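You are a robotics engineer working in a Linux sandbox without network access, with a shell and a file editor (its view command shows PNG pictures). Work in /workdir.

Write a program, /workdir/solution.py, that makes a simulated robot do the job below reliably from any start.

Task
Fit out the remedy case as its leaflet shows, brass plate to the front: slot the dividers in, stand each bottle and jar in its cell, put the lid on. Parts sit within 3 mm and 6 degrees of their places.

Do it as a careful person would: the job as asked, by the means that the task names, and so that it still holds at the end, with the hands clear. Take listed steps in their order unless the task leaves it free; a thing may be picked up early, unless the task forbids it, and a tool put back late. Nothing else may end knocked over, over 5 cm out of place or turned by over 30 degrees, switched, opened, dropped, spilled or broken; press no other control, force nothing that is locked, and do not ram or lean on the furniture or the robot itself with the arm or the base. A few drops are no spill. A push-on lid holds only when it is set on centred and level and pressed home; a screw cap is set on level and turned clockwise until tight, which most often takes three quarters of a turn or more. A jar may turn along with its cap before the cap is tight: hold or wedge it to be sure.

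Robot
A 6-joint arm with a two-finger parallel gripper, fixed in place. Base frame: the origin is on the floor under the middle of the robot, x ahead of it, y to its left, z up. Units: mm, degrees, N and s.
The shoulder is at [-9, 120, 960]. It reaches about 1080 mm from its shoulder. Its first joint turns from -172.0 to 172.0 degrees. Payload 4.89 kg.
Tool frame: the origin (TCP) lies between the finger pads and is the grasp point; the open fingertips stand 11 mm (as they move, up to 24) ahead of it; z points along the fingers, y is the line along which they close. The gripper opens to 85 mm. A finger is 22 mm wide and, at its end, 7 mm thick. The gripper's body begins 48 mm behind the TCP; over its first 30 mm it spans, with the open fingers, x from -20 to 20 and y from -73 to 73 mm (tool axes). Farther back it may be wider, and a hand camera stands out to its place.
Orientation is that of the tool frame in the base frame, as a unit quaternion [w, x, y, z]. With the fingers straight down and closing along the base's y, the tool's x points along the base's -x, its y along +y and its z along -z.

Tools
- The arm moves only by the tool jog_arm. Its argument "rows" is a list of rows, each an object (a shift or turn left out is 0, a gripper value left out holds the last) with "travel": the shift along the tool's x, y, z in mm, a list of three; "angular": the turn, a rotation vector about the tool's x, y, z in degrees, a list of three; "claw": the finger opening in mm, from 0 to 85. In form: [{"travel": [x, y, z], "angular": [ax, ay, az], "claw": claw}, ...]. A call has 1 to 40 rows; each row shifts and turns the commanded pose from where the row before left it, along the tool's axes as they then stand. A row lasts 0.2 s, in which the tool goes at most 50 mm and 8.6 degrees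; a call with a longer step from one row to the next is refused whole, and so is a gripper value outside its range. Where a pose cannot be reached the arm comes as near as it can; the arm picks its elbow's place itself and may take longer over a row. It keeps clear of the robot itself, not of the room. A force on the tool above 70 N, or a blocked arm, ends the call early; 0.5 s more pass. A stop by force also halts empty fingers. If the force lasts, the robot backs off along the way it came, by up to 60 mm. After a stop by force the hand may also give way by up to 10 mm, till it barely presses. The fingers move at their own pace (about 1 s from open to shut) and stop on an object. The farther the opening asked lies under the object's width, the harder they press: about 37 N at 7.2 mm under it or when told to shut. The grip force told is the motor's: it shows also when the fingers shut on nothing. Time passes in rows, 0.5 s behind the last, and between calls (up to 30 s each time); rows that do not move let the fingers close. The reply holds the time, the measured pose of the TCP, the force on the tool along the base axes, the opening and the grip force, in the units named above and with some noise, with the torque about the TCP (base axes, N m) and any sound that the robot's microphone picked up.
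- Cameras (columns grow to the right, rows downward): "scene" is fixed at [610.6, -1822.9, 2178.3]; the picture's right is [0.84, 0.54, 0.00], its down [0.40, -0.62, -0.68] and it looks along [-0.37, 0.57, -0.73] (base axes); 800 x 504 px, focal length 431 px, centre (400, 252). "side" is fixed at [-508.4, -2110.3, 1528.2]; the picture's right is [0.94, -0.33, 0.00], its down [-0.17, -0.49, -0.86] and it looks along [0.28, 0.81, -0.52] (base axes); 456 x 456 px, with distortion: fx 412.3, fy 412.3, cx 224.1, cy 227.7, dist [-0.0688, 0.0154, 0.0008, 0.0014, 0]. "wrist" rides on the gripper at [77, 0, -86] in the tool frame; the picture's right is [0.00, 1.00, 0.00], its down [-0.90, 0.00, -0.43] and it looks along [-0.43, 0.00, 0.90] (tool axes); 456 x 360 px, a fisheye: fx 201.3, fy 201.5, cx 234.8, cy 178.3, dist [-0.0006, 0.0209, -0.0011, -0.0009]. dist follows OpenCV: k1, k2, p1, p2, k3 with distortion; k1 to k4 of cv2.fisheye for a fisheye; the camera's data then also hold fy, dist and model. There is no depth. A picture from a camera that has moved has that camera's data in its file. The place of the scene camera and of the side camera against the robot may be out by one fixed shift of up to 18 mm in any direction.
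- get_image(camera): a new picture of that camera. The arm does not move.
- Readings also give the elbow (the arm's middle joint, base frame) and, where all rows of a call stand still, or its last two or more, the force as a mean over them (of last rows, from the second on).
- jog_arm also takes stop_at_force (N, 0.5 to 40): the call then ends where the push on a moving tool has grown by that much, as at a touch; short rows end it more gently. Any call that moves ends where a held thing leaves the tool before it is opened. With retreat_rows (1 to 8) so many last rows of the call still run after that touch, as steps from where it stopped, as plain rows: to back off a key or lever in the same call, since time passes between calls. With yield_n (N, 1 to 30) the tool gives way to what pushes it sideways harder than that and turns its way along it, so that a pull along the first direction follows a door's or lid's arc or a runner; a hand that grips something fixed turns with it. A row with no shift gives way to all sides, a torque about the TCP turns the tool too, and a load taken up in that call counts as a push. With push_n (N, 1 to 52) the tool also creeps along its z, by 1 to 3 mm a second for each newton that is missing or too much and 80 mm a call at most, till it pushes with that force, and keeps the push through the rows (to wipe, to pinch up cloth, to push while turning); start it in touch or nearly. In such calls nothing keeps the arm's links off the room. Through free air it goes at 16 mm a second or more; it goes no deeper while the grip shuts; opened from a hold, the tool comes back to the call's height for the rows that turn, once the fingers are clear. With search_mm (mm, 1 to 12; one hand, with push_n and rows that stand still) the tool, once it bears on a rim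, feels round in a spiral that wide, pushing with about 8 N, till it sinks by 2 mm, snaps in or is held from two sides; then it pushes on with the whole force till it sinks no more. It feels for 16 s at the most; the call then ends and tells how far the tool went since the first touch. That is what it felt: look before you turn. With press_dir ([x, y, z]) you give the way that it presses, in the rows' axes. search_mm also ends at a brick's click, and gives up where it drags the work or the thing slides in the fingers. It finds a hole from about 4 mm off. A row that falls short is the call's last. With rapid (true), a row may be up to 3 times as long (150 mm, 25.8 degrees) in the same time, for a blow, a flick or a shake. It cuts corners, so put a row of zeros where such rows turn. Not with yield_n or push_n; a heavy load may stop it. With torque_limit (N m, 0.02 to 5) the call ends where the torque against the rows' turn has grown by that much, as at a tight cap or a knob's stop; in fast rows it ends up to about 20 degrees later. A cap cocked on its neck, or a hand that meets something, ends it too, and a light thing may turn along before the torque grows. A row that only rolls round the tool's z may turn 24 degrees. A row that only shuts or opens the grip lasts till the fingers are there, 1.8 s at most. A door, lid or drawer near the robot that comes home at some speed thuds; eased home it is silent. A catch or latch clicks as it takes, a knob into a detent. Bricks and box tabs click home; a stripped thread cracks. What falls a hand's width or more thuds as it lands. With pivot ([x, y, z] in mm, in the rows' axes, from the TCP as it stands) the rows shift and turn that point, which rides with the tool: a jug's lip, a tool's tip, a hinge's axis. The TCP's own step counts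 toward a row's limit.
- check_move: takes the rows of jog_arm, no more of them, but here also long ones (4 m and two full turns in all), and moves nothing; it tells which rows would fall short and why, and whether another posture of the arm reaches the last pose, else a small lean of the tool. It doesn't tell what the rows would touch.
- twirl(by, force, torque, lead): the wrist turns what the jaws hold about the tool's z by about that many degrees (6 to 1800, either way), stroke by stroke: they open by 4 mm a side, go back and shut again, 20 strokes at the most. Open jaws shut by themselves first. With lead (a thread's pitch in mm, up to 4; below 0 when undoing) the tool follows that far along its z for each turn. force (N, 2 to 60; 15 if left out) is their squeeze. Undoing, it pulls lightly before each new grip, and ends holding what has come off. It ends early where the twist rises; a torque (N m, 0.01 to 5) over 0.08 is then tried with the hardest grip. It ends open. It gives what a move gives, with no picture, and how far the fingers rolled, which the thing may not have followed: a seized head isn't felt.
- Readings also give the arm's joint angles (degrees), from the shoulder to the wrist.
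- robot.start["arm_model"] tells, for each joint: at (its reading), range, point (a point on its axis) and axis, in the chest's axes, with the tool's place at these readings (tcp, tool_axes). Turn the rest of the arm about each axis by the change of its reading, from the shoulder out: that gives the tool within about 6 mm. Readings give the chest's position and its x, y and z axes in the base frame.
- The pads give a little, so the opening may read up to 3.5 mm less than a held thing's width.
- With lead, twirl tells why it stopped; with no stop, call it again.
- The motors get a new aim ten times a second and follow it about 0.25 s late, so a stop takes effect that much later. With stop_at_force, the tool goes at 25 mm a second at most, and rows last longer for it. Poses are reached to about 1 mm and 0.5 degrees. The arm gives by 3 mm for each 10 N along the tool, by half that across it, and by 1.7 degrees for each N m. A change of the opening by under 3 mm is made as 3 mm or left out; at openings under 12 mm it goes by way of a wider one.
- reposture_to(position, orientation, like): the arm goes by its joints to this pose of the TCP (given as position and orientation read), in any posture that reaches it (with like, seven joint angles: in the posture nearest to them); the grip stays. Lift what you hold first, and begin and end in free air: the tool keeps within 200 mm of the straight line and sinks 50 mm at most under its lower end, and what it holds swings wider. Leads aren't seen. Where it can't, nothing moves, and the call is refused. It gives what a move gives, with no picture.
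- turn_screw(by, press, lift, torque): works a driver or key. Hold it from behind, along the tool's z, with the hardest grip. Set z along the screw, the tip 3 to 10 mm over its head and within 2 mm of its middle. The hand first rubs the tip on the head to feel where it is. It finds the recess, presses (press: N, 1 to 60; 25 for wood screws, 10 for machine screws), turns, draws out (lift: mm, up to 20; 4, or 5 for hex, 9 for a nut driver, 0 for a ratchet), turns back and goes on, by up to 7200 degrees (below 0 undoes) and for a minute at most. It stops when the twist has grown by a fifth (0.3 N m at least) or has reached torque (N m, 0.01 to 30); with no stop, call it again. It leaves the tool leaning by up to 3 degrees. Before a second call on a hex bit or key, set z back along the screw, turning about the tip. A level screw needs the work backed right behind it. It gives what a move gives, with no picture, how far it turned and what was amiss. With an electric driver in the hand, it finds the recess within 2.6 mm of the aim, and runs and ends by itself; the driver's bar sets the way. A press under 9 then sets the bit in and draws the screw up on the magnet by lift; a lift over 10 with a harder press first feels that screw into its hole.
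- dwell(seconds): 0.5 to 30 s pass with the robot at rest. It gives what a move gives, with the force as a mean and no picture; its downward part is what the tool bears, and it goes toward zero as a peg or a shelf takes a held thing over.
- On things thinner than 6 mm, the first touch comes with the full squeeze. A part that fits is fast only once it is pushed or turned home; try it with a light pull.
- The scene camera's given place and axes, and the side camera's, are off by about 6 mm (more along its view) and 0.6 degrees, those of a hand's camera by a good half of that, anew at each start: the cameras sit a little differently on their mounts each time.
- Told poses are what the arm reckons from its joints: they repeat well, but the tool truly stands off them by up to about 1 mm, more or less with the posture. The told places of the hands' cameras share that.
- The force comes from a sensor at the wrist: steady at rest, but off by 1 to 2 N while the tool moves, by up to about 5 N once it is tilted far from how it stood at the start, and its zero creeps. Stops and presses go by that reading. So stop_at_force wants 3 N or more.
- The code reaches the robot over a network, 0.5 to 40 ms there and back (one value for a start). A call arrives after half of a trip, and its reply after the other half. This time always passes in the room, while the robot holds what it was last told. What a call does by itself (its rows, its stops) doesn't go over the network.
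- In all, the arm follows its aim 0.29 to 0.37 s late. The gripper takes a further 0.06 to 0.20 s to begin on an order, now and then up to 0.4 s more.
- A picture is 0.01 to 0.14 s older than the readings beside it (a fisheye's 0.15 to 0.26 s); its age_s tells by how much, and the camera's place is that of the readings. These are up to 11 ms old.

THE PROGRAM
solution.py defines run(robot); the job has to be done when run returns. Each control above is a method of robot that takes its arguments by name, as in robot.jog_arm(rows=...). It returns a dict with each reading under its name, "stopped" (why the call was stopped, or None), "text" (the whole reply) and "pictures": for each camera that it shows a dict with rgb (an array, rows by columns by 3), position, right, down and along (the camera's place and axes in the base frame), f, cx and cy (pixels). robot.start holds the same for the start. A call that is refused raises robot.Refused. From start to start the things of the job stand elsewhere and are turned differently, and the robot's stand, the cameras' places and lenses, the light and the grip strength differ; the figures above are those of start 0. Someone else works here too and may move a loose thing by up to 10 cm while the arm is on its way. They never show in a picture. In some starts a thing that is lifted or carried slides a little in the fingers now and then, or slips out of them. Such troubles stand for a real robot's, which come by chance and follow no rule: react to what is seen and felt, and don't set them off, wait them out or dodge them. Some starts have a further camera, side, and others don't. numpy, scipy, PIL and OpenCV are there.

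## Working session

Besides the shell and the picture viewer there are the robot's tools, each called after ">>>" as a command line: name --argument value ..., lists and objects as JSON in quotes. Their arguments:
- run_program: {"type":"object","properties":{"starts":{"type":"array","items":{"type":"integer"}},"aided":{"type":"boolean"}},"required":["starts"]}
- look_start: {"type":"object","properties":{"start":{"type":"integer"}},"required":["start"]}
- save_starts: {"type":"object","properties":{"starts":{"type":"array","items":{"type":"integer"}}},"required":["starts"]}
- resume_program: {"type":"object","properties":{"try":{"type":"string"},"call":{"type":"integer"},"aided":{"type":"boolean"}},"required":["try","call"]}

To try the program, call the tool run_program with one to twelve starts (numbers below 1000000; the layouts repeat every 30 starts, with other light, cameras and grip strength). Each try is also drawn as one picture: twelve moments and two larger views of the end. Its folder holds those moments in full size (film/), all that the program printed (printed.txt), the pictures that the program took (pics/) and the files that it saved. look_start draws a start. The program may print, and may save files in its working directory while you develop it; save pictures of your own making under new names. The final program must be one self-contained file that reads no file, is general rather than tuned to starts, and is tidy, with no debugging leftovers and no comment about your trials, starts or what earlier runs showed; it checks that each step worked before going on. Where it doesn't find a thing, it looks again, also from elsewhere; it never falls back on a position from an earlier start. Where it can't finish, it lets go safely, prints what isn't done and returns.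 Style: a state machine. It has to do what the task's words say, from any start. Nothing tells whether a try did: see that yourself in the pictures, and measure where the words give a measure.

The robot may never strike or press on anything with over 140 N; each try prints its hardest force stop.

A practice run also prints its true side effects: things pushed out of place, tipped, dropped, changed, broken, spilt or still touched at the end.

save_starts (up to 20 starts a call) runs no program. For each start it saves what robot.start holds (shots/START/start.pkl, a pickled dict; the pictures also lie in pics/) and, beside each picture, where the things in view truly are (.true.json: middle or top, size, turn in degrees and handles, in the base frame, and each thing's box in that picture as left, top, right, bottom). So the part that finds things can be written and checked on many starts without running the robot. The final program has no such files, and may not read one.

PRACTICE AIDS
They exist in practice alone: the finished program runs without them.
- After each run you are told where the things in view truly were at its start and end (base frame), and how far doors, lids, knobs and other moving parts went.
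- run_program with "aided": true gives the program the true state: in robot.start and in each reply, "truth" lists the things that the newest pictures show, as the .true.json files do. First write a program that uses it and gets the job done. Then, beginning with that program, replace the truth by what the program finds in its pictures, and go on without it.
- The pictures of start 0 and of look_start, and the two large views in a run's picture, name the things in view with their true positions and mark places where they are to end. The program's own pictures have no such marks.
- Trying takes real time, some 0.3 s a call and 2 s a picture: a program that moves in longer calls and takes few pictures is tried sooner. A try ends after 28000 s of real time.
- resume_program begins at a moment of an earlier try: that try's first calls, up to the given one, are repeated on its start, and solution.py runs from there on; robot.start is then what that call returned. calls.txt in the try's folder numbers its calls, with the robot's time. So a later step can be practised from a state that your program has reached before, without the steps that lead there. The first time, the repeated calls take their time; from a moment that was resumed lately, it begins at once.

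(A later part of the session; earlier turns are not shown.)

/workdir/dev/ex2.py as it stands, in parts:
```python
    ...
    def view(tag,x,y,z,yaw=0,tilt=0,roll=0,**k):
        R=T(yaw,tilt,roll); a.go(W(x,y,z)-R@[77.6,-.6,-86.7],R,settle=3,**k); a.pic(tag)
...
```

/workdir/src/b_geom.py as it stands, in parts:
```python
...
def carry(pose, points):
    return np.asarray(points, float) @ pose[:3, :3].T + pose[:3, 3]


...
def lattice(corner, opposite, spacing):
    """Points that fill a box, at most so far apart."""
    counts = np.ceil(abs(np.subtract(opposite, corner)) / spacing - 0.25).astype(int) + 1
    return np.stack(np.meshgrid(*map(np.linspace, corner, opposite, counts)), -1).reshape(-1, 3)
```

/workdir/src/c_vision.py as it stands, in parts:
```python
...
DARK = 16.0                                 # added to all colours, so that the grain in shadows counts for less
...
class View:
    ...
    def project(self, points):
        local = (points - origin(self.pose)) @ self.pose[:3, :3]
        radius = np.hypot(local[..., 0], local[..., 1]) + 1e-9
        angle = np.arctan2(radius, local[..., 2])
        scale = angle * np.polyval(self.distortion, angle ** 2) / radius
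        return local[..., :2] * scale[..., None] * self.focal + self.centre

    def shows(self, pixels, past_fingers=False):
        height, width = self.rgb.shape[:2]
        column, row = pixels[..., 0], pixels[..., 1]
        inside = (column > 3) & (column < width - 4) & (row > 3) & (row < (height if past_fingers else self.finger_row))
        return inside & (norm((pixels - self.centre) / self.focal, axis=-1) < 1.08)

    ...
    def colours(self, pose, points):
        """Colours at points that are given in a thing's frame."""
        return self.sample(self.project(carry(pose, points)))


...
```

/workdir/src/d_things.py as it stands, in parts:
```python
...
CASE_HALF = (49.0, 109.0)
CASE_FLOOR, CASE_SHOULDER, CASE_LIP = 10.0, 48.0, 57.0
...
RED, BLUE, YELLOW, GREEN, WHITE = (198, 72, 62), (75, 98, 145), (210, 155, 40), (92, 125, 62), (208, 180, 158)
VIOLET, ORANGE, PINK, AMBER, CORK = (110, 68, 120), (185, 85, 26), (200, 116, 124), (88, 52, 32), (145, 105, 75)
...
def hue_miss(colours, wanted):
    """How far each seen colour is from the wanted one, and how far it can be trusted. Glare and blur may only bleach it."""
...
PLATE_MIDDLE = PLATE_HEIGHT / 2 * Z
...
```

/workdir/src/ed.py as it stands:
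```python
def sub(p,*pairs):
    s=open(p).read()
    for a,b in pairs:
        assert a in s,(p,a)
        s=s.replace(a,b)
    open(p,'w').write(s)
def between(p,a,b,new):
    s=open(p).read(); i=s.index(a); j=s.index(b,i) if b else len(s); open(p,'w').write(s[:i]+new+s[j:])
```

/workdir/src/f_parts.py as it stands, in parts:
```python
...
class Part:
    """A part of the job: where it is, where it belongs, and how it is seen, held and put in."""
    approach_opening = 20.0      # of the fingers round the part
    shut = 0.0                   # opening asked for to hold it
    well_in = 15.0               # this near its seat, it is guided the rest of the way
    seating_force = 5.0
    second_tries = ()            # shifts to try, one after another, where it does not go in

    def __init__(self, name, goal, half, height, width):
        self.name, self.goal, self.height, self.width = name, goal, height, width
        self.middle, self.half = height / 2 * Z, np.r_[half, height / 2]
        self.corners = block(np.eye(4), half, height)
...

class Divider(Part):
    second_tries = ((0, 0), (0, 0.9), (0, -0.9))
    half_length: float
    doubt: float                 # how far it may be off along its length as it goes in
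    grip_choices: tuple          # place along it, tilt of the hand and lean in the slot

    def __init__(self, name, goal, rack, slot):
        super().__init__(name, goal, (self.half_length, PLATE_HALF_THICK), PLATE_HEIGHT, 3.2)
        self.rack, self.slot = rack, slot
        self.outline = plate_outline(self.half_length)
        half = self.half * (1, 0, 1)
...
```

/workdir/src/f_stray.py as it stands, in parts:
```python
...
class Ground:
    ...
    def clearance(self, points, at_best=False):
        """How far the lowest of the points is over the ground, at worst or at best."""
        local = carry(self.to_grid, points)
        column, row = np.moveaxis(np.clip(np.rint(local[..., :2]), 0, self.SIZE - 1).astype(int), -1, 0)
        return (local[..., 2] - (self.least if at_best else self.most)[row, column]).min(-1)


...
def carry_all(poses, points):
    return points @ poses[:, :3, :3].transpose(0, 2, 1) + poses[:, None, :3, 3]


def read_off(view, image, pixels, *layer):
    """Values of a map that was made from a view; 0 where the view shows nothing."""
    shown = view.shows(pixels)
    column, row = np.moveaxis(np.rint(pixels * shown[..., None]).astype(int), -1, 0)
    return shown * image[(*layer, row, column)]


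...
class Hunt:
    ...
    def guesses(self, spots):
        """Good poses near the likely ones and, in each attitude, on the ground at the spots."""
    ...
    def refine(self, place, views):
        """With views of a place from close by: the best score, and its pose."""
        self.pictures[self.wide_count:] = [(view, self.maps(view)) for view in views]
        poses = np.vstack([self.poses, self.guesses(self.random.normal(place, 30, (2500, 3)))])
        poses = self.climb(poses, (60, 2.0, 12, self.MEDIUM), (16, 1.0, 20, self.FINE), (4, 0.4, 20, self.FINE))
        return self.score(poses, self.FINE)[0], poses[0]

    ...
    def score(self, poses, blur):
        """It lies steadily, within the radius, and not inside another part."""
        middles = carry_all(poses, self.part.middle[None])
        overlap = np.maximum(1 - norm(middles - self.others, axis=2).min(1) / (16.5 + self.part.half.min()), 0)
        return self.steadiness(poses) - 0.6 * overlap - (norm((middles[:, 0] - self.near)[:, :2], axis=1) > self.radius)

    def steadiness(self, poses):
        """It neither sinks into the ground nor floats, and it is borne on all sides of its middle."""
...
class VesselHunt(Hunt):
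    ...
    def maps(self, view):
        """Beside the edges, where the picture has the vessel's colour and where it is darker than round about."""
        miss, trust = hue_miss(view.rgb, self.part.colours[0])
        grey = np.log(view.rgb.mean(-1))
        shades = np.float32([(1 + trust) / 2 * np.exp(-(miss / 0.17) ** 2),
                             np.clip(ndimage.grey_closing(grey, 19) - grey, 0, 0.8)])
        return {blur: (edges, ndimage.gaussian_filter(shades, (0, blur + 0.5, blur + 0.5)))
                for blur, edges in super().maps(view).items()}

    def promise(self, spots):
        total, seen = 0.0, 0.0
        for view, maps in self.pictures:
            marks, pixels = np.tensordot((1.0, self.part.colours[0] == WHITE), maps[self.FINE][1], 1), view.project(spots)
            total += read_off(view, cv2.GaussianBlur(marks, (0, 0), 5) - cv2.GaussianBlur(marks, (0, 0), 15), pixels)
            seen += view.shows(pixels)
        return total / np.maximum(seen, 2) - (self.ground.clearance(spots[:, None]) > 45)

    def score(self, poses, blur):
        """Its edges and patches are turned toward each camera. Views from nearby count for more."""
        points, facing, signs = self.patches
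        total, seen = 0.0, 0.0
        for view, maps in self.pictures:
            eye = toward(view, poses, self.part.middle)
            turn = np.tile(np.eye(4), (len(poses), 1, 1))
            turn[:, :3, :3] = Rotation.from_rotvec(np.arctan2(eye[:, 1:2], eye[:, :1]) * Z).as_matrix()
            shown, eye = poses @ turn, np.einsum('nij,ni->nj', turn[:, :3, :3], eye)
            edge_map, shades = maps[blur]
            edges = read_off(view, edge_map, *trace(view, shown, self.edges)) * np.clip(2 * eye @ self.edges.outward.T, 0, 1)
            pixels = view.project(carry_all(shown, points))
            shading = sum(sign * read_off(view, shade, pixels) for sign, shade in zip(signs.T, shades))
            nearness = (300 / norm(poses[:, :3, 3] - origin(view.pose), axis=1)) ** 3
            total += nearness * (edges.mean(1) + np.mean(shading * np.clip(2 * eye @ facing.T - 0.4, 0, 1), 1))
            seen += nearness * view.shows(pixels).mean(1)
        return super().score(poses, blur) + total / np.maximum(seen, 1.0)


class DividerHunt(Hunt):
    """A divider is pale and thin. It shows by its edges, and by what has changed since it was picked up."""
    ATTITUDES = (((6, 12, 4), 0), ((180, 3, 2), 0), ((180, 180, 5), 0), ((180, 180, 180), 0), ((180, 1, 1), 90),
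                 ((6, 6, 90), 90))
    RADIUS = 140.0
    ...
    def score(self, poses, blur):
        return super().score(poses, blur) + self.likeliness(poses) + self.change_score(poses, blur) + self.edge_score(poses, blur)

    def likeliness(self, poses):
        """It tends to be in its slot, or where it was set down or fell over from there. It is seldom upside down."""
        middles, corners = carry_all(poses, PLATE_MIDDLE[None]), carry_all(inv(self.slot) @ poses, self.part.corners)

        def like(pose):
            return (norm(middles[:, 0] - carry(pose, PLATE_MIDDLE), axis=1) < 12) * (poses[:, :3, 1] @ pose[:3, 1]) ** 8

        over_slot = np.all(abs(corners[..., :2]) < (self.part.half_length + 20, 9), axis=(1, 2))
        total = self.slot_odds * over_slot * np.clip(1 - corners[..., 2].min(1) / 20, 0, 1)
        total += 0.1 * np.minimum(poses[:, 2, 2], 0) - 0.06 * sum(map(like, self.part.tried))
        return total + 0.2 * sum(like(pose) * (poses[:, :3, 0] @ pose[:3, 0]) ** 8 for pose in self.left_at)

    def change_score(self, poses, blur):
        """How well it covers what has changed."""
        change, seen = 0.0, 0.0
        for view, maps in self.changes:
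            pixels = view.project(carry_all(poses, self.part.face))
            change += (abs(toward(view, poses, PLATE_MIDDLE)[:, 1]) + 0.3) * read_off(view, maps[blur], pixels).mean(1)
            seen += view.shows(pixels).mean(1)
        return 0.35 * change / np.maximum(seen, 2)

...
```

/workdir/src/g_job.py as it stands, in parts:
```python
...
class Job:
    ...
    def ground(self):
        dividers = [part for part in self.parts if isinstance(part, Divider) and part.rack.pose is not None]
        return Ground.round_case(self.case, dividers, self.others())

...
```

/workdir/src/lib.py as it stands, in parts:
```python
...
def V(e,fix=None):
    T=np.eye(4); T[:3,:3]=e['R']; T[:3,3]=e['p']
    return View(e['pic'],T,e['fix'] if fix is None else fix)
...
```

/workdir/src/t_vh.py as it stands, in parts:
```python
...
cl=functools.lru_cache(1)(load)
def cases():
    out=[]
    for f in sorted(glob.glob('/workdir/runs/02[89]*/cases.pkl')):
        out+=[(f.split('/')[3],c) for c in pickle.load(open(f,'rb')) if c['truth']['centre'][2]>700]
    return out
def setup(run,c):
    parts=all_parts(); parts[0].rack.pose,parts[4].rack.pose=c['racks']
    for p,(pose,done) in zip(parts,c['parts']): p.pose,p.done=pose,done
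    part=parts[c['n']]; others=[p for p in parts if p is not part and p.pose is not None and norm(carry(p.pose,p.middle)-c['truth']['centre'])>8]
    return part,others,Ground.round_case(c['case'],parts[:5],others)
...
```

```bash
cd /workdir; cat src/x_dev.py src/x_vdata.py src/t_vh.py src/lib.py src/summ.py src/ed.py; cat src/x_drop.py; ls runs; ls dev | head -50
```

```text
# ---- dev harness
import pickle, time
np.set_printoptions(precision=1, suppress=True, linewidth=200)
LAST={}; LOG=[]; DEV={'job':None,'state':'','truth':None,'lines':[]}
def say(*a): DEV['lines'].append(' '.join(str(x) for x in a))
def _things(t): return (t['things'] if isinstance(t,dict) else t) or []
def _picture(self):
    d=self.robot.get_image(camera='wrist'); j=DEV['job']; DEV['truth']=d.get('truth')
    LOG.append(dict(tag=DEV['state']+' '+j.part.name,p=self.pose[:3,3],R=self.pose[:3,:3],pic=d['pictures']['wrist'],opening=self.opening,truth=d.get('truth'),fix=self.correction,case=j.case,held=j.held,part=j.part.pose))
    for t in _things(d.get('truth')):
        if 'short div' in t['name']: continue
        old=LAST.get(t['name']); LAST[t['name']]=np.array(t['centre'])
        if old is not None and norm(old-t['centre'])>9 and not (j.part.name.split()[0] in t['name'] and DEV['state'] not in('locate','search')): say('  ! MOVED',t['name'],old,LAST[t['name']]-old)
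    return View(d['pictures']['wrist'],self.pose,self.correction)
Arm.picture=_picture
_note=Arm.note
def _n(self,reply): _note(self,reply); DEV['reply']=reply
Arm.note=_n
_move=Arm.move
def _m(self,*way,**k):
    try: r=_move(self,*way,**k)
    except Trouble as e:
        j=DEV['job']; say('  !',type(e).__name__,'t',DEV['reply']['clock'],'in',DEV['state'],'from pick',(self.pose[:3,3]-(j.part.pose@j.grip)[:3,3]) if j.part.pose is not None and j.grip is not None else '',str(e)[:60]); raise
    if k.get('touch') and not r and DEV['state'] in('insert','regrip','press') and (norm(DEV['reply']['ft_force'])>4 or norm(self.pose[:3,3]-way[-1][:3,3])>2): say('   NOTOUCH',k.get('touch'),self.pose[:3,3]-way[-1][:3,3],np.array(DEV['reply']['ft_force']))
    if r: say('   touch',k.get('touch'),'short of aim',(self.pose[:3,3]-way[-1][:3,3]),'F',np.array(DEV['reply']['ft_force']))
    return r
Arm.move=_m
def truth_of(part,pose):
    if DEV['truth'] is None or pose is None: return ''
    key=part.name.split()[0]; c=carry(pose,part.height/2*Z)
    ts=[t for t in _things(DEV['truth']) if key in t['name']]
    if not ts: return 'unseen'
    t=min(ts,key=lambda t:norm(np.array(t['centre'])-c))
    return f"true {(np.array(t['centre'])-c)@pose[:3,:3]} tilt {t['tilt']}"
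_fit=fit
def fit(views,poses,outline,contrast,spread,**k):
    c,q=_fit(views,poses,outline,contrast,spread,**k)
    if DEV['state'] not in('search','find_case','survey'):
        j=DEV['job']; iscase=outline is CASE_OUTLINE
        say('   fit','#%d'%(len(LOG)-1),'case' if iscase else '',difference(np.eye(4),c),'%.2f'%q,'' if iscase else truth_of(j.part,np.broadcast_to(poses,(len(views),4,4))[-1]@c))
    return c,q
_cm=colour_miss
def colour_miss(a,b):
    r=_cm(a,b)
    if DEV['state'] not in('search','survey'): DEV['lines'][-1]+=' col %.2f'%r
    return r
_rf=Rim.find
def _rim(self,views,guess):
    q,p=_rf(self,views,guess); say('   rim %.2f'%q,difference(DEV['job'].case,p)[[0,1,5]]); return q,p
Rim.find=_rim
_ease=Arm.ease
def _e(self,f):
    a=self.aim; p=(self.force-f)@self.pose[:3,:3]; _ease(self,f)
    if abs(p).max()>1.2: say('   ease',p,'moved %.1f'%difference(a,self.aim)[1],(self.force-f)@self.pose[:3,:3])
Arm.ease=_e
_refine=Hunt.refine
def _r(self,*v):
    q,p=_refine(self,*v); say('   refine #%d %.2f'%(len(LOG)-4,q),truth_of(self.divider,p)); return q,p
Hunt.refine=_r
_pm=plan_move
def plan_move(arm,*a,**k):
    r=_pm(arm,*a,**k)
    if r:
        pose,hold,s=r; c=inv(DEV['job'].case)@s
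        say('   plan w',hold.width,hold.opening,'at',np.rint(carry(hold.tool,tip(hold.opening)*Z)),'cost %.1f lean %.0f %.0f twist %.0f %.0f'%(hold.cost,lean(pose@hold.tool),lean(s@hold.tool),twist(pose@hold.tool),twist(s@hold.tool)),'to',np.rint(carry(c,20*Z)),'up %.1f'%c[2,2])
    return r
SNAP=[]
def _plain(o): return {k:v for k,v in vars(o).items() if v is None or isinstance(v,(int,float,np.ndarray,bool,np.bool_,np.floating))}
def snap(j,name):
    SNAP.append(dict(state=name,clock=DEV['reply']['clock'],job=_plain(j),arm=_plain(j.arm),n=j.parts.index(j.part),parts=[_plain(p) for p in j.parts],racks=[j.parts[0].rack.pose,j.parts[4].rack.pose],rim=None if j.rim is None else j.rim.pattern))
def restore(j,s):
    vars(j).update(s['job']); a=dict(s['arm']); a.pop('pose'); a.pop('opening'); vars(j.arm).update(a); j.part=j.parts[s['n']]
    if norm(difference(j.arm.aim,j.arm.pose))>2: j.arm.aim=j.arm.pose
    for p,d in zip(j.parts,s['parts']): vars(p).update({k:v for k,v in d.items() if k in('pose','home','done','setbacks')})
    j.parts[0].rack.pose,j.parts[4].rack.pose=s['racks']
    j.rim=Rim.__new__(Rim); j.rim.flatten=lambda *a: s['rim']; Rim.__init__(j.rim,None,None); del j.rim.flatten
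_at=Job.after_trouble
def _a(self,state,t): say('  ! trouble',str(t)[:120]); return _at(self,state,t)
Job.after_trouble=_a
RESUME=None
def _wrap(name):
    f=getattr(Job,name)
    def g(self):
        DEV['job']=self; DEV['state']=name; say(name,self.part.name,'t',DEV['reply']['clock']); snap(self,name)
        r=f(self)
        if name=='find_case': say('  case',self.case[:3,3],heading(self.case),self.arm.correction)
        if name in('search','survey'): say('  ',' '.join(p.name[:5]+truth_of(p,p.pose)[4:].split('tilt')[0].replace('  ',' ') for p in self.parts if p.pose is not None and not p.done and (name=='survey' or type(p) is type(self.part))))
        if name in('locate','approach'): say('   grip',self.grip[:3,3],'tilt %.0f'%np.degrees(np.arccos(-self.grip[2,2])))
        if name=='verify' and self.part.name in('linden jar','lid') and DEV['truth']: say('  FINAL',' | '.join(p.name[:5]+truth_of(p,self.case@p.goal)[4:].replace('  ',' ') for p in self.parts if p.done))
        if name=='hunt': say('   found',np.rint(carry(inv(self.case)@self.part.pose,20*Z)),'normal %.0f up %.0f'%tuple(np.degrees(np.arccos(np.clip([abs(self.part.pose[2,1]),self.part.pose[2,2]],-1,1)))),truth_of(self.part,self.part.pose))
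        if name=='fetch': say('   opening',self.arm.opening)
        if name=='insert': say('   gap %.1f'%self.seat_gap)
        return r
    setattr(Job,name,g)
for _s in [n for n in 'find_case survey record approach start_over search locate pick insert draw_out regrip release verify put_down give_up press take_out hunt fetch slide'.split()]:
    if hasattr(Job,_s): _wrap(_s)
def run(robot):
    try:
        j=Job(robot); DEV['job']=j
        if RESUME: RESUME(j)
        j.run()
    finally:
        pickle.dump(LOG,open('log.pkl','wb')); pickle.dump(SNAP,open('snap.pkl','wb')); open('dev.txt','w').write('\n'.join(DEV['lines'])+'\n')
# ---- harness: my own drops of vessels, pictures only
CASES=[]; _ins=Job.insert; DONE=set(); BLOCK=[]
def _truth(part,es):
    ts=[t for e in es for t in _things(e['truth']) if part.name.split()[0] in t['name']]
    return ts[-1] if ts else None
def _shoot(j,kind):
    arm,part=j.arm,j.part; j.hold(None); arm.headroom=150; arm.grip(40.); arm.rise(); n=len(LOG); rng=np.random.default_rng(n)
    for x,way in ((-110,1),(50,-1)):
        for y in range(-400,401,200):
            try: arm.look(carry(j.case,(x,y*way,0)),330.,heading(j.case))
            except Trouble as e: say('sweep',x,y*way,e)
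    m=len(LOG); t=_truth(part,LOG[n:])
    if t:
        at=t['centre']+rng.normal(0,6,3)
        for tilt,roll in ((24,0),(0,24),(-16,0),(0,-24)):
            try: arm.look(at,215.,heading(j.case),tilt,roll)
            except Trouble as e: say('close',e)
        t=_truth(part,LOG[n:]); c=carry(inv(j.case),t['centre'])
        if all(abs(c[:2])<CASE_HALF): BLOCK.append(1)
        CASES.append(dict(n=j.parts.index(part),kind=kind,sweep=(n,m),close=(m,len(LOG)),truth=t,case=j.case,racks=[j.parts[0].rack.pose,j.parts[4].rack.pose],parts=[(p.pose,p.done) for p in j.parts]))
        say('CASE',part.name,kind,np.rint(c).astype(int),t['tilt'])
    else: say('CASE',part.name,kind,'gone')
    part.done,part.pose=True,None; arm.headroom=HEADROOM+30*len(BLOCK[:1])
    return j.next_part
def _insert(j):
    arm,part=j.arm,j.part
    if part.name in DONE or not isinstance(part,Vessel): return _ins(j)
    DONE.add(part.name); rng=np.random.default_rng(int(abs(j.case[0,3]*1000))%100000+len(DONE))
    kind=rng.choice(['lift','lift','lift','way']+['none','none']*(not BLOCK)+['case','case']*(len(DONE)>5 and not BLOCK))
    if kind=='none': return _ins(j)
    tilt=nudge(np.r_[0,0,0,rng.normal(0,9,2),0])
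    if kind=='lift': pose=raised(part.home,rng.uniform(30,100))@tilt
    elif kind=='way': pose=part.home@nudge(difference(part.home,j.seat())*rng.uniform(.1,.6))@tilt
    else: pose=j.seat()@frame((*rng.normal(0,15,2),0))@tilt
    try:
        arm.travel(pose@j.grip)
        if kind=='lift': arm.move(pose@j.grip,step=10)
    except Trouble as e: say('harness',e)
    arm.grip(40.0); arm.move(arm.aim,rest=10)
    return _shoot(j,kind)
Job.insert=_insert
_at2=Job.after_trouble
def _a2(j,state,t):
    if isinstance(j.part,Vessel) and j.held is None and j.part.setbacks<2:
        j.part.setbacks+=1; say('  ! trouble',t); return lambda: _shoot(j,'natural '+type(t).__name__)
    return _at2(j,state,t)
Job.after_trouble=_a2
Job.report=lambda j: pickle.dump(CASES,open('cases.pkl','wb'))
_np=Job.next_part
Job.next_part=lambda j: j.report if j.parts[14].done else _np(j)
import sys
exec(open('lib.py').read())
cv2.setNumThreads(1)
cl=functools.lru_cache(1)(load)
def cases():
    out=[]
    for f in sorted(glob.glob('/workdir/runs/02[89]*/cases.pkl')):
        out+=[(f.split('/')[3],c) for c in pickle.load(open(f,'rb')) if c['truth']['centre'][2]>700]
    return out
def setup(run,c):
    parts=all_parts(); parts[0].rack.pose,parts[4].rack.pose=c['racks']
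    for p,(pose,done) in zip(parts,c['parts']): p.pose,p.done=pose,done
    part=parts[c['n']]; others=[p for p in parts if p is not part and p.pose is not None and norm(carry(p.pose,p.middle)-c['truth']['centre'])>8]
    return part,others,Ground.round_case(c['case'],parts[:5],others)
def one(k):
    run,c=CS[k]; L=cl(run); part,others,G=setup(run,c); t=c['truth']; part.hunts=SEED; t0=time.time()
    if part.pose is None or norm((origin(part.pose)-t['centre'])[:2])>180 or WIDE: part.pose=c['case']; part.tried=[np.eye(4)]*2
    views=[V(e) for e in L[slice(*c['sweep'])]]
    if not part.tried: views=sorted(views,key=lambda v:gap(v.pose,part.pose))[:5]
    H=(LidHunt if c['n']==15 else VesselHunt)(part,others,G,views); pl=H.places(); rank=[i for i,p in enumerate(pl) if norm(p-t['centre'])<45]
    s0=H.score(H.poses,H.MEDIUM); d=norm(carry_all(H.poses,part.middle[None])[:,0]-t['centre'],axis=1)
    cv=[V(e) for e in L[slice(*c['close'])]]
    q,P=H.refine(pl[rank[0]] if rank else np.array(t['centre']),cv); e=carry(P,part.middle)-t['centre']; dt=np.degrees(np.arccos(np.clip(P[2,2],-1,1)))-t['tilt']
    pickle.dump(P,open(f'/workdir/dev/vf_{run}_{c["n"]}_{c["sweep"][0]}.pkl','wb'))
    ok=rank==[0] and norm(e)<4 and abs(dt)<8
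    big=c['n']==15
    im=draw(cv[1],P,Edges(part.skin[::3],0,0) if big else line((0,0,0),(0,0,part.height),X,8)+circle(part.height*Z,10,12),1 if big else 2,(260,200) if big else (90,76),'%d %.2f'%(k,q))
    return ok,'%d %s %s %s t%d rank %s wide %.2f/%.2f q %.2f e %s dt %.0f %.0fs'%(k,run[-3:],part.name[:6],np.rint(carry(inv(c['case']),t['centre'])).astype(int),t['tilt'],rank,s0[d<20].max(initial=-1),s0[d>60].max(initial=-1),q,np.rint(e).astype(int),dt,time.time()-t0),im,q,s0[d>60].max(initial=-1)
if __name__=='__main__':
    SEED=int(sys.argv[1]); WIDE=SEED>=100; CS=cases(); ks=eval(sys.argv[2]) if len(sys.argv)>2 else range(len(CS))
    from multiprocessing import Pool
    r=Pool(2).map(one,ks,4); print(sum(x[0] for x in r),'of',len(r),'q',np.percentile([x[3] for x in r],[0,10,50,90]),'false',np.percentile([x[4] for x in r],[10,50,90,100]))
    for x in r:
        if not x[0] or len(r)<9: print(x[1])
    save('a',grid([x[2] for x in r],min(len(r),9 if r[0][2].shape[1]<200 else 6)))
import pickle,glob,time,os
for f in sorted(glob.glob('/workdir/src/[a-g]_*.py')): exec(compile(open(f).read(),f,'exec'))
np.set_printoptions(precision=2,suppress=True,linewidth=200)
STARTS=(0,1,3,5,6,7,8,9,10,11,13)
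def load(run): return pickle.load(open(f'/workdir/runs/{run}/log.pkl','rb'))
def things(t): return t['things'] if isinstance(t,dict) else t
def V(e,fix=None):
    T=np.eye(4); T[:3,:3]=e['R']; T[:3,3]=e['p']
    return View(e['pic'],T,e['fix'] if fix is None else fix)
def casepose(e): return frame(e['note'][0],e['note'][1])
def save(name,rgb): cv2.imwrite(f'/workdir/v/{name}.png',np.ascontiguousarray(np.clip(rgb,0,255).astype(np.uint8)[...,::-1]))
def grid(ims,cols):
    ims=list(ims); h=max(i.shape[0] for i in ims); w=max(i.shape[1] for i in ims)
    ims=[np.pad(i,((0,h-i.shape[0]),(0,w-i.shape[1]),(0,0))) for i in ims]
    while len(ims)%cols: ims.append(ims[0]*0)
    return np.vstack([np.hstack(ims[i:i+cols]) for i in range(0,len(ims),cols)])
def draw(v,pose,outline,k=3,box=None,text=None):
    e=outline(carry(inv(pose),origin(v.pose))) if callable(outline) else outline
    uv=v.project(carry(pose,e.points))
    im=cv2.resize(v.rgb-16,None,fx=k,fy=k,interpolation=cv2.INTER_CUBIC)
    for p in uv: cv2.circle(im,tuple(np.rint((p+.5)*k-.5).astype(int).tolist()),1,(0,255,255),-1)
    if box:
        c=(uv.min(0)+uv.max(0))/2; x0,y0=np.maximum(0,(c-np.array(box)/2)*k).astype(int); im=im[y0:y0+int(box[1]*k),x0:x0+int(box[0]*k)].copy()
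    im=np.clip(im,0,255).astype(np.uint8)
    if text: cv2.putText(im,text,(3,14),0,0.45,(255,255,0),1)
    return im
def drop(i): return pickle.load(open(f'/workdir/dev/drop{i}.pkl','rb'))
import functools
@functools.lru_cache(2)
def hunts(run):
    """Replays: one entry for each hunt state of a run."""
    L=load(run); S=[s for s in pickle.load(open(f'/workdir/runs/{run}/snap.pkl','rb')) if s['state']=='hunt']; out=[]; rec=[]; i=0
    while i<len(L):
        e=L[i]
        if e['tag'].startswith('record'): rec=L[i:i+4]; i+=4; continue
        same=lambda a,b: norm((a['p']-b['p'])[:2])<4 and abs(a['R']-b['R']).max()<0.03
        if e['tag'].startswith('hunt') and same(e,rec[0]):
            j=i+4
            while j<len(L) and L[j]['tag'].startswith('hunt') and not same(L[j],rec[0]): j+=1
            j=i+min((j-i)//4*4,12)
            s=S[len(out)]; out.append(dict(run=run,i=i,name=e['tag'][5:],snap=s,case=s['job']['case'],record=rec,after=L[i:i+4],closes=[L[k:k+4] for k in range(i+4,j,4)])); i=j
        else: i+=1
    return out
def scene(d):
    S=d['snap']; case=d['case']; parts=all_parts(); n=[p.name for p in parts].index(d['name'])
    parts[0].rack.pose,parts[4].rack.pose=S['racks']
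    for p,q in zip(parts,S['parts']): p.pose=q['pose']; p.done=q['done']; p.setbacks=q['setbacks']
    others=[p for k,p in enumerate(parts) if (k>n or p.done) and k!=n and p.pose is not None]
    return parts[n],[p.pose for p in others],Ground.round_case(case,parts[:5],others)
def true_err(P,h,es):
    ts=[t for e in es for t in things(e['truth']) if ('short' if h<50 else 'long') in t['name']]
    t=min(ts,key=lambda t:norm(carry(P,20*Z)-t['centre'])); z=block(P,(h,1.5),40)[:,2]
    return np.r_[carry(P,20*Z)-t['centre'],z.min()-t['foot_top_z'][0],z.max()-t['foot_top_z'][1]]
import sys,glob,re
import numpy as np
def nums(s): return np.array([float(x) for x in s.split()])
for f in sorted(glob.glob(f'/workdir/runs/{sys.argv[1]}_start*/dev.txt'),key=lambda f:int(f.split('start')[1].split('/')[0])):
    L=open(f).read().split('\n'); print('==',f.split('/')[3],'end t',[l for l in L if ' t ' in l and l[0]!=' '][-1].split(' t ')[-1])
    st=''
    for i,l in enumerate(L):
        if l and l[0]!=' ':
            st=l
            if l.split()[0] not in ('find_case','survey','record','approach','locate','pick','insert','release','verify','inspect','retreat'): print(' ',i+1,l,'<-',' '.join(L[i-2].split()[:9]) if l.startswith('draw_out') else '')
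        elif 'NOTOUCH' in l: print(' ',i+1,st,l)
        elif l.startswith('   rim') and L[i-1].startswith('   rim') and max(float(l.split()[1]),float(L[i-1].split()[1]))<0.65: print(' ',i+1,st,L[i-1],l)
        elif l.startswith('  !'): print(' ',i+1,st,l)
        elif 'fit #' in l:
            m=re.search(r'true \[(.*?)\] tilt (\d+)',l); q=float(re.search(r'\] (-?\d\.\d\d)',l).group(1))
            c=nums(re.search(r'\[(.*?)\]',l).group(1))
            bad=q<0.38 or (m and (30>abs(nums(m.group(1))[:2]).max()>2.7 or int(m.group(2))>2)) or ('case' in l and (abs(c).max()>3))
            if st.startswith('insert') and (abs(c[:3]).max()>4 or abs(c[3:]).max()>3.5): bad=True
            if bad: print(' ',i+1,st.split(' t ')[0],re.sub(' +',' ',l))
        elif 'FINAL' in l:
            bad=[p for p in l.split('|') if 'true' not in p and '[' in p and (30>abs(nums(re.search(r'\[(.*?)\]',p).group(1))).max()>2.6 or int(p.split('tilt')[1])>2)]
            if bad: print('  FINAL',bad)
def sub(p,*pairs):
    s=open(p).read()
    for a,b in pairs:
        assert a in s,(p,a)
        s=s.replace(a,b)
    open(p,'w').write(s)
def between(p,a,b,new):
    s=open(p).read(); i=s.index(a); j=s.index(b,i) if b else len(s); open(p,'w').write(s[:i]+new+s[j:])
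# ---- harness: my own drops, to practise the recovery
KINDS=['rack','rack','rackroll','wayroll','way','case','none','none','none']
_ins=Job.insert; DONE=set()
def _insert(j):
    arm,part=j.arm,j.part
    if part.name in DONE: return _ins(j)
    DONE.add(part.name); rng=np.random.default_rng(int(abs(j.case[0,3]*1000))%100000+len(DONE))
    kind=rng.choice(KINDS if isinstance(part,ShortDivider) else ['rack','rackroll','rackroll','wayroll'])
    if kind=='none': return _ins(j)
    home=part.rack.pose@part.slot; roll=rng.choice([-1,1])*rng.uniform(10,20)*('roll' in kind)
    if 'rack' in kind: pose=drawn_back(home,rng.uniform(0,10))@frame((rng.uniform(-3,3),rng.uniform(-3,3),rng.uniform(35,90)),rng.uniform(-2,2),rng.uniform(-8,8),roll)
    elif 'way' in kind: pose=home@nudge(difference(home,j.seat())*rng.uniform(.1,.6))@frame(pitch=rng.uniform(-10,10),roll=roll)
    else: pose=j.seat()@frame((rng.uniform(-3,15),rng.uniform(-4,15),0),0,rng.uniform(-10,10))
    try:
        arm.travel(pose@j.grip)
        if 'rack' in kind: arm.move(pose@j.grip,step=10)
    except Trouble as e: say('harness',e)
    say('DROP',kind); arm.grip(30.0); arm.move(arm.aim,rest=4)
    raise Dropped('harness')
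Job.insert=_insert
Job.report=lambda j: print([p.name for p in j.parts[:5] if not p.done])
_np=Job.next_part
Job.next_part=lambda j: j.report if j.parts[4].done else _np(j)
002_start1
003_start2
004_start2
005_start2
006_start2
007_start2
008_start2
009_start2
010_start0
010_start1
010_start10
010_start11
010_start13
010_start3
010_start4
010_start5
010_start6
010_start7
010_start8
010_start9
011_start13
012_start0
012_start13
013_start0
013_start1
014_start10
014_start11
014_start12
014_start16
014_start2
014_start3
014_start4
014_start5
014_start6
014_start7
014_start8
014_start9
015_start7
016_start34
016_start35
016_start36
016_start37
016_start39
016_start41
016_start42
016_start44
016_start45
016_start46
016_start47
016_start48
017_start34
017_start60
017_start61
017_start62
017_start64
017_start65
017_start66
017_start67
017_start69
017_start73
017_start76
017_start79
018_start100
018_start101
018_start102
018_start104
018_start105
018_start90
018_start91
018_start92
018_start93
018_start95
018_start97
018_start98
019_start100
019_start101
019_start102
019_start103
020_start100
021_start100
021_start102
021_start105
021_start106
021_start94
021_start99
022_start120
022_start125
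022_start130
023_start100
023_start101
023_start105
023_start90
023_start92
023_start97
024_start103
024_start108
024_start109
024_start92
024_start96
024_start99
025_start100
025_start108
025_start92
025_start97
026_start103
026_start104
026_start107
026_start109
026_start92
026_start96
027_start150
027_start151
027_start152
027_start153
027_start154
027_start155
027_start156
027_start157
027_start158
027_start159
027_start160
027_start161
028_start157
028_start162
028_start163
028_start164
028_start165
028_start166
028_start168
028_start92
arm.py
base.py
dotsfit.py
drop0.pkl
drop1.pkl
drop10.pkl
drop11.pkl
drop12.pkl
drop13.pkl
drop14.pkl
drop15.pkl
drop16.pkl
drop17.pkl
drop18.pkl
drop19.pkl
drop2.pkl
drop20.pkl
drop21.pkl
drop22.pkl
drop23.pkl
drop24.pkl
drop25.pkl
drop26.pkl
drop27.pkl
drop28.pkl
drop29.pkl
drop3.pkl
drop30.pkl
drop31.pkl
drop32.pkl
drop33.pkl
drop34.pkl
drop35.pkl
drop36.pkl
drop4.pkl
drop5.pkl
drop6.pkl
drop7.pkl
drop8.pkl
drop9.pkl
ex1.py
ex2.py
ex3.py
ex4.py
ex5.py
ex6.py
found.pkl
found_0.pkl
found_019_start100_0.pkl
found_019_start100_1.pkl
```

View /workdir/v/a.png

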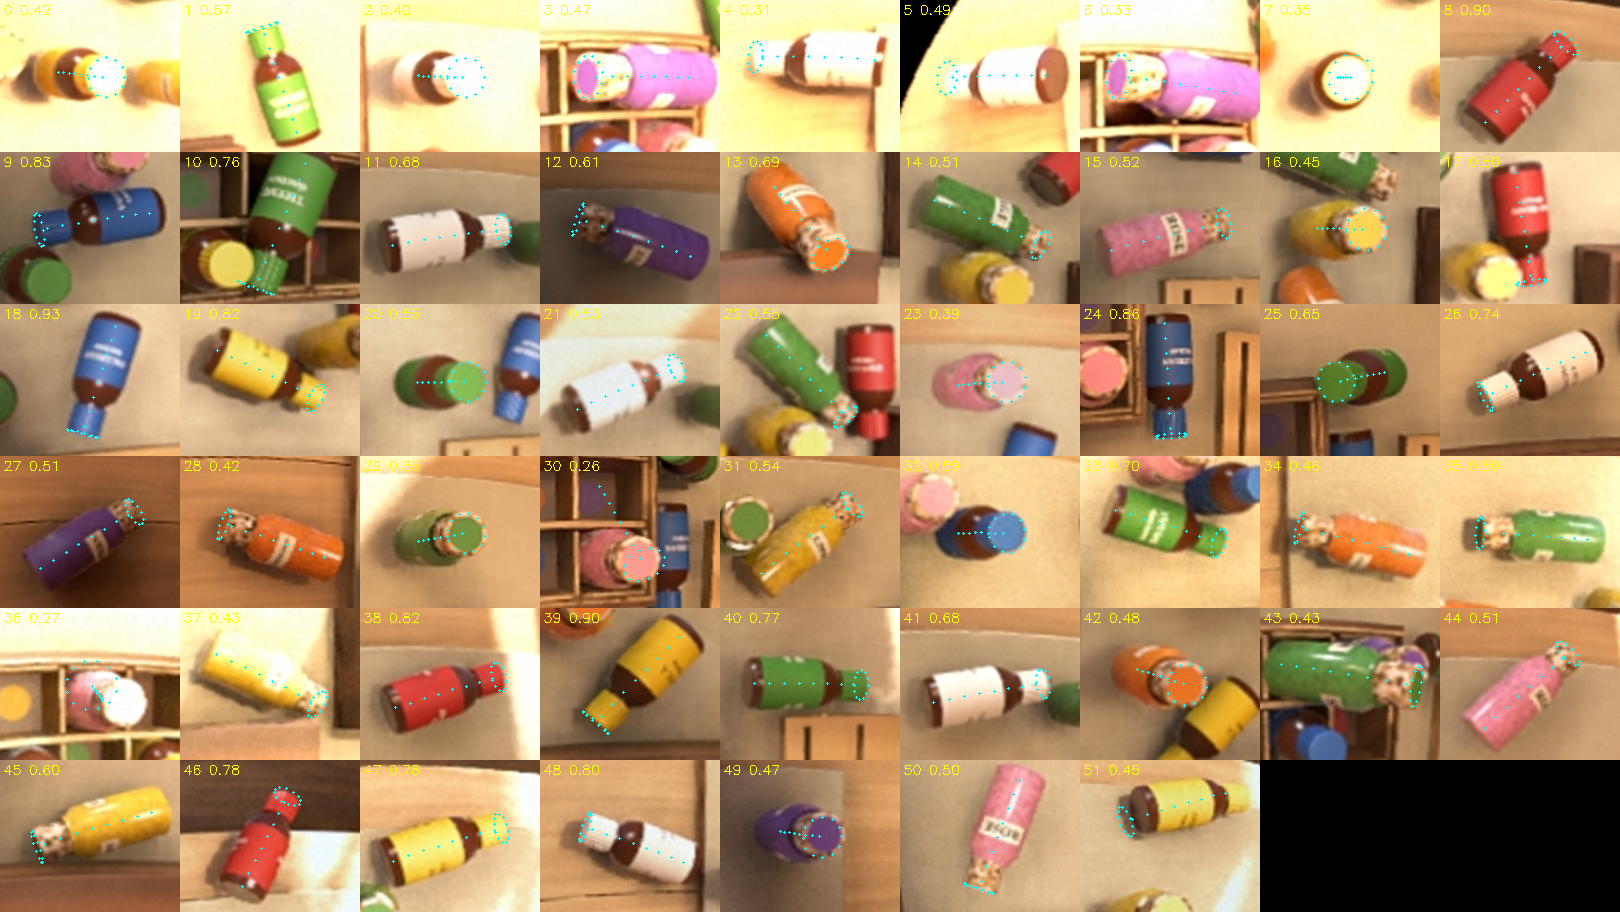

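```bash
cd /workdir/src; sed -i 's/len(r)<9/len(r)<14/' t_vh.py; time python t_vh.py 1 '[0,2,4,5,6,7,21,30,36,43,51]'
```

```text
0 of 11 q [0.26 0.27 0.4  0.49] false [0.24 0.3  0.36 0.36]
0 157 arnica [ -42 -286   39] t0 rank [] wide -1.00/0.25 q 0.42 e [1 1 1] dt 1 14s
2 157 yarrow [-119 -348   39] t0 rank [1] wide 0.35/0.36 q 0.40 e [0 1 1] dt 2 14s
4 157 marigo [ -55 -337   40] t0 rank [1] wide 0.24/0.25 q 0.31 e [-63 -89 -29] dt 109 13s
5 157 sage j [-107 -230   40] t0 rank [] wide 0.21/0.31 q 0.49 e [   2 -190  -31] dt 102 14s
6 157 rose j [21 77 50] t0 rank [] wide -1.00/0.36 q 0.33 e [-39 -22  18] dt 68 19s
7 157 linden [ -36 -210   40] t0 rank [] wide -1.00/0.24 q 0.35 e [  5 -74   0] dt 1 13s
21 163 yarrow [-118 -294   16] t90 rank [] wide -1.00/0.30 q 0.53 e [ 0 -1  0] dt 2 15s
30 164 rose j [20 77 50] t0 rank [1] wide 0.23/0.30 q 0.26 e [-38   5  29] dt 2 19s
36 165 rose j [-20 -43  50] t0 rank [0] wide 0.26/0.14 q 0.27 e [-1 -8 41] dt 15 13s
43 166 sage j [-16  52  76] t34 rank [0] wide 0.38/0.36 q 0.43 e [ 0 -6  5] dt 12 11s
51 t92 linden [ -62 -208   40] t0 rank [0] wide 0.36/0.35 q 0.45 e [-75  42 -21] dt 89 11s
real	1m31.228s
user	2m37.952s
sys	0m3.669s
```

```bash
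cd /workdir/src; cat > t_vp.py <<'EOF'
exec(open('t_vh.py').read().split("if __name__")[0])
CS=cases()
def blob(m,a=5,b=15): return cv2.GaussianBlur(m,(0,0),a)-cv2.GaussianBlur(m,(0,0),b)
for k,(run,c) in enumerate(CS):
    L=cl(run); part,others,G=setup(run,c); t=c['truth']
    views=[V(e) for e in L[slice(*c['sweep'])]]
    spots = carry(G.middle, lattice((-210, -500, -10), (230, 500, 110), 5.0))
    spots = spots[G.clearance(spots[:, None], at_best=True) > part.half.min() - 3]
    spots = spots[G.clearance(spots[:, None]) <= 45]
    oc=np.vstack([carry(o.pose,o.core) for o in others if isinstance(o,Vessel)]+[np.zeros(3)])
    free=norm(spots[:,None]-oc,axis=2).min(1)>25
    d=norm(spots-t['centre'],axis=1); out=[]
    def prom(f,off=0):
        tot=seen=0
        for v in views:
            px=v.project(spots+off*Z); tot=tot+read_off(v,f(v),px); seen=seen+v.shows(px)
        return tot/np.maximum(seen,2)
    def col(v):
        miss,trust=hue_miss(v.rgb,part.colours[0]); return np.float32((1+trust)/2*np.exp(-(miss/.17)**2))
    def dark(v):
        g=np.log(v.rgb.mean(-1)); return np.clip(ndimage.grey_closing(g,19)-g,0,.8)
    def amber(v):
        miss,trust=hue_miss(v.rgb,AMBER); return np.float32(np.exp(-(miss/.17)**2))*dark(v)
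    def light(v):
        g=np.log(v.rgb[...,2]); return np.clip(g-ndimage.grey_opening(g,31),0,.4)*2.5
    W=part.colours[0]==WHITE
    f0=functools.cache(lambda v: blob(col(v)+W*dark(v)))
    f1=functools.cache(lambda v: blob(col(v)*light(v) if W else col(v)))
    f2=functools.cache(lambda v: np.sqrt(np.maximum(f1(v),0)))
    for p in (prom(f0),prom(f0)*free,prom(f1)*free,prom(f2)*free,np.maximum(prom(f2),prom(f2,35))*free):
        out.append(int((p>p[d<8].max(initial=-9)).sum()))
    print(k,part.name[:6],t['tilt'],len(spots),out)
EOF
time python t_vp.py
```

```text
0 arnica 0 124064 [120904, 121577, 121577, 98343, 14861]
1 thyme  90 123821 [26541, 26091, 26091, 27002, 4641]
2 yarrow 0 123628 [15, 15, 600, 1149, 94]
3 violet 69 123410 [0, 0, 0, 1, 12]
4 marigo 0 123191 [1258, 1258, 1258, 2590, 4811]
5 sage j 0 123387 [12428, 12394, 12394, 7785, 10310]
6 rose j 0 123225 [596, 593, 593, 713, 1676]
7 linden 0 123191 [112261, 113170, 113170, 97435, 17426]
8 hawtho 90 125477 [16, 16, 16, 16, 16]
9 valeri 90 125287 [68, 68, 68, 71, 71]
10 thyme  87 124954 [21, 21, 21, 17, 143]
11 yarrow 90 124712 [11717, 11552, 3106, 3271, 3259]
12 violet 90 124493 [42, 42, 42, 38, 11]
13 marigo 31 124242 [31, 31, 31, 31, 31]
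14 sage j 90 124003 [105, 105, 105, 97, 223]
15 rose j 90 123817 [80, 80, 80, 82, 82]
16 linden 0 123590 [10, 10, 10, 11, 11]
17 hawtho 90 117692 [33, 33, 33, 33, 33]
18 valeri 90 117432 [49, 49, 49, 47, 47]
19 arnica 90 117160 [76, 65, 65, 59, 59]
20 thyme  0 116900 [355, 265, 265, 1213, 0]
21 yarrow 90 116643 [31345, 30671, 3705, 2930, 2220]
22 sage j 90 116920 [39, 39, 39, 39, 46]
23 rose j 0 116617 [28, 28, 28, 29, 29]
24 valeri 90 124531 [50, 50, 50, 49, 49]
25 thyme  42 117206 [119, 119, 119, 129, 257]
26 yarrow 90 116935 [25, 24, 19, 21, 21]
27 violet 90 116637 [20, 20, 20, 19, 19]
28 marigo 90 116348 [382, 382, 382, 346, 415]
29 sage j 0 116072 [139, 139, 139, 101, 158]
30 rose j 0 115832 [41, 41, 41, 42, 47]
31 linden 90 115793 [180, 180, 180, 202, 214]
32 valeri 0 118677 [1190, 1190, 1190, 1580, 0]
33 thyme  90 118546 [33, 33, 33, 45, 45]
34 marigo 90 117921 [35, 35, 35, 36, 36]
35 sage j 90 117621 [14, 14, 14, 15, 15]
36 rose j 0 117354 [0, 0, 0, 1, 1]
37 linden 90 117078 [5, 5, 5, 6, 10]
38 hawtho 90 125437 [35, 35, 35, 33, 33]
39 arnica 90 124795 [15, 15, 15, 13, 13]
40 thyme  90 124548 [48, 48, 48, 47, 47]
41 yarrow 90 124335 [1844, 1738, 1717, 1520, 2349]
42 marigo 0 123842 [43, 43, 43, 43, 43]
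43 sage j 34 123626 [186, 29872, 29872, 55298, 70251]
44 rose j 90 123408 [0, 0, 0, 0, 0]
45 linden 90 123169 [40, 40, 40, 37, 37]
46 hawtho 105 125011 [0, 0, 0, 0, 0]
47 arnica 90 118102 [165, 161, 161, 152, 139]
48 yarrow 90 117795 [23, 23, 1, 2, 2]
49 violet 0 117487 [24, 24, 24, 22, 22]
50 rose j 90 124377 [85, 85, 85, 82, 82]
51 linden 0 124147 [7, 7, 7, 17, 17]
real	1m11.755s
user	2m18.647s
sys	0m1.278s
```

```bash
cd /workdir/src; python - <<'EOF'
from ed import *
between('t_vp.py',"    f1=functools","        out.append",'''    def sal(v,k=.1):
        g=np.log(v.rgb); bg=np.log(cv2.medianBlur(np.uint8(v.rgb-DARK),51)+DARK); s=norm(g-bg,axis=-1)**2/3
        return np.float32(s/(s+k*k))
    f1=functools.cache(lambda v: blob(col(v)*sal(v)))
    f2=functools.cache(lambda v: blob(col(v)*sal(v,.2)+W*dark(v)))
    f3=functools.cache(lambda v: blob(col(v)*sal(v,.2)))
    for p in (prom(f0),prom(f1),prom(f2),prom(f3),np.maximum(prom(f3),prom(f3,35))):
''')
sub('t_vp.py',("    print(k,","    if max(out)>400: print(k,"))
EOF
time python t_vp.py
```

```text
0 arnica 0 124064 [120904, 14483, 2390, 2390, 1894]
1 thyme  90 123821 [26541, 1136, 933, 933, 2397]
2 yarrow 0 123628 [15, 453, 8, 482, 795]
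4 marigo 0 123191 [1258, 116, 58, 58, 79]
5 sage j 0 123387 [12428, 334, 170, 170, 550]
6 rose j 0 123225 [596, 813, 1053, 1053, 2351]
7 linden 0 123191 [112261, 1921, 380, 380, 1031]
11 yarrow 90 124712 [11717, 1798, 454, 1210, 2037]
20 thyme  0 116900 [355, 546, 657, 657, 0]
21 yarrow 90 116643 [31345, 2538, 3048, 2047, 945]
31 linden 90 115793 [180, 336, 457, 457, 535]
32 valeri 0 118677 [1190, 1221, 960, 960, 0]
33 thyme  90 118546 [33, 403, 827, 827, 1351]
41 yarrow 90 124335 [1844, 1025, 318, 799, 1573]
43 sage j 34 123626 [186, 324, 778, 778, 912]
47 arnica 90 118102 [165, 314, 529, 529, 286]
real	1m56.153s
user	3m45.577s
sys	0m2.207s
```

```bash
cd /workdir/src; python - <<'EOF'
from ed import *
sub('f_stray.py',
('''        """Beside the edges, where the picture has the vessel's colour and where it is darker than round about."""
        miss, trust = hue_miss(view.rgb, self.part.colours[0])
        grey = np.log(view.rgb.mean(-1))
        shades = np.float32([(1 + trust) / 2 * np.exp(-(miss / 0.17) ** 2),
''','''        """Beside the edges, where the vessel's colour stands out in the picture, and where it is darker than round about."""
        miss, trust = hue_miss(view.rgb, self.part.colours[0])
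        grey = np.log(view.rgb.mean(-1))
        contrast = np.mean(np.log(view.rgb / (cv2.medianBlur(np.uint8(view.rgb - DARK), 71) + DARK)) ** 2, axis=-1)
        shades = np.float32([(1 + trust) / 2 * np.exp(-(miss / 0.17) ** 2) * contrast / (contrast + 0.015),
'''),
("np.tensordot((1.0, self.part.colours[0] == WHITE)","np.tensordot((2.0, self.part.colours[0] == WHITE)"),
('''        return super().score(poses, blur) + total / np.maximum(seen, 1.0)
''','''        return super().score(poses, blur) + total / np.maximum(seen, 1.0)

    def likeliness(self, poses):
        """Less of it shows when it stands upright, and still less in a cell."""
        in_case = np.all(abs(carry(inv(self.ground.middle), poses[:, :3, 3])) < (*CASE_HALF, 2 * CASE_FLOOR), axis=1)
        return np.clip(40 * poses[:, 2, 2] - 39, 0, 1) * (0.1 + 0.12 * in_case)
'''),
('''        """It lies steadily, within the radius, and not inside another part."""
        middles = carry_all(poses, self.part.middle[None])
        overlap = np.maximum(1 - norm(middles - self.others, axis=2).min(1) / (16.5 + self.part.half.min()), 0)
        return self.steadiness(poses) - 0.6 * overlap - (norm((middles[:, 0] - self.near)[:, :2], axis=1) > self.radius)
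''','''        """It lies steadily, within the radius, not inside another part, and not as it was hunted down in vain."""
        middles = carry_all(poses, self.part.middle[None])
        overlap = np.maximum(1 - norm(middles - self.others, axis=2).min(1) / (16.5 + self.part.half.min()), 0)
        too_far = norm((middles[:, 0] - self.near)[:, :2], axis=1) > self.radius
        tried = sum(self.like(poses, pose) for pose in self.part.tried)
        return self.steadiness(poses) + self.likeliness(poses) - 0.6 * overlap - too_far - 0.06 * tried

    def like(self, poses, pose):
        """How much each of the poses is like the one, from 0 to 1."""
        middle, axis = self.part.middle, self.part.axis
        close = norm(carry_all(poses, middle[None])[:, 0] - carry(pose, middle), axis=1) < 12
        return close * (poses[:, :3, :3] @ axis @ (pose[:3, :3] @ axis)) ** 8
'''),
("return super().score(poses, blur) + self.likeliness(poses) + self.change_score","return super().score(poses, blur) + self.change_score"),
)
between('f_stray.py',"        middles, corners = carry_all(poses, PLATE_MIDDLE[None])","    def change_score",'''        corners = carry_all(inv(self.slot) @ poses, self.part.corners)
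        over_slot = np.all(abs(corners[..., :2]) < (self.part.half_length + 20, 9), axis=(1, 2))
        in_slot = self.slot_odds * over_slot * np.clip(1 - corners[..., 2].min(1) / 20, 0, 1)
        as_left = sum(self.like(poses, pose) * (poses[:, :3, 0] @ pose[:3, 0]) ** 8 for pose in self.left_at)
        return in_slot + 0.2 * as_left + 0.1 * np.minimum(poses[:, 2, 2], 0)

''')
sub('f_parts.py',("    approach_opening = 20.0      # of the fingers round the part\n","    axis = Z                     # the one that tells most about how it lies\n    approach_opening = 20.0      # of the fingers round the part\n"),
("class Divider(Part):\n","class Divider(Part):\n    axis = Y\n"))
EOF
time python t_vh.py 1
```

```text
43 of 52 q [0.38 0.43 0.56 0.79] false [-0.01  0.3   0.4   0.48]
2 157 yarrow [-119 -348   39] t0 rank [1] wide 0.45/0.48 q 0.52 e [68 74  0] dt 1 16s
4 157 marigo [ -55 -337   40] t0 rank [] wide 0.38/0.26 q 0.41 e [ 5 54  0] dt 1 14s
5 157 sage j [-107 -230   40] t0 rank [0] wide 0.36/0.29 q 0.45 e [   2 -189  -31] dt 103 14s
6 157 rose j [21 77 50] t0 rank [0] wide 0.39/0.34 q 0.44 e [0 2 8] dt 1 20s
7 157 linden [ -36 -210   40] t0 rank [1] wide 0.35/0.40 q 0.47 e [  5 -74   0] dt 1 14s
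30 164 rose j [20 77 50] t0 rank [0] wide 0.43/0.30 q 0.43 e [-2  0  8] dt 2 20s
36 165 rose j [-20 -43  50] t0 rank [0] wide 0.46/0.17 q 0.47 e [0 0 8] dt 1 14s
43 166 sage j [-16  52  76] t34 rank [1] wide 0.33/0.35 q 0.38 e [-30  98 -58] dt 52 15s
50 t92 rose j [-85 176  17] t90 rank [1] wide 0.33/0.36 q 0.42 e [ -9 157  24] dt -89 13s
real	6m53.881s
user	12m44.470s
sys	0m16.706s
```

```bash
cd /workdir/src; python - <<'EOF'
from ed import *
sub('f_stray.py',
("(0.1 + 0.12 * in_case)","(0.07 + 0.15 * in_case)"),
("        poses = np.vstack([self.poses, self.guesses(self.random.normal(place, 30, (2500, 3)))])\n",
 "        close = norm(carry_all(self.poses, self.part.middle[None])[:, 0] - place, axis=1) < 70\n        poses = np.vstack([self.poses[close], self.guesses(self.random.normal(place, 30, (2500, 3)))])\n"))
sub('t_vh.py',("norm(e)<4 and","norm(e*(1,1,.4))<4 and"))
EOF
time python t_vh.py 101
```

```text
43 of 52 q [0.36 0.42 0.53 0.79] false [0.28 0.36 0.43 0.49]
0 157 arnica [ -42 -286   39] t0 rank [] wide -1.00/0.49 q 0.54 e [1 1 1] dt 0 22s
2 157 yarrow [-119 -348   39] t0 rank [1] wide 0.43/0.45 q 0.49 e [68 74  0] dt 1 21s
4 157 marigo [ -55 -337   40] t0 rank [] wide 0.34/0.33 q 0.42 e [-13 339  20] dt 1 21s
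5 157 sage j [-107 -230   40] t0 rank [1] wide 0.32/0.37 q 0.39 e [ 73 -44   0] dt 0 21s
6 157 rose j [21 77 50] t0 rank [0] wide 0.38/0.34 q 0.44 e [ 0  2 10] dt 1 20s
7 157 linden [ -36 -210   40] t0 rank [0] wide 0.34/0.32 q 0.44 e [  5 -75   0] dt 2 21s
21 163 yarrow [-118 -294   16] t90 rank [1] wide 0.41/0.42 q 0.59 e [0 0 1] dt 2 22s
43 166 sage j [-16  52  76] t34 rank [0] wide 0.33/0.31 q 0.36 e [ -4  -9 -17] dt -32 20s
50 t92 rose j [-85 176  17] t90 rank [1] wide 0.32/0.33 q 0.40 e [ 1 -1  0] dt -1 16s
real	9m22.258s
user	17m28.838s
sys	0m15.096s
```

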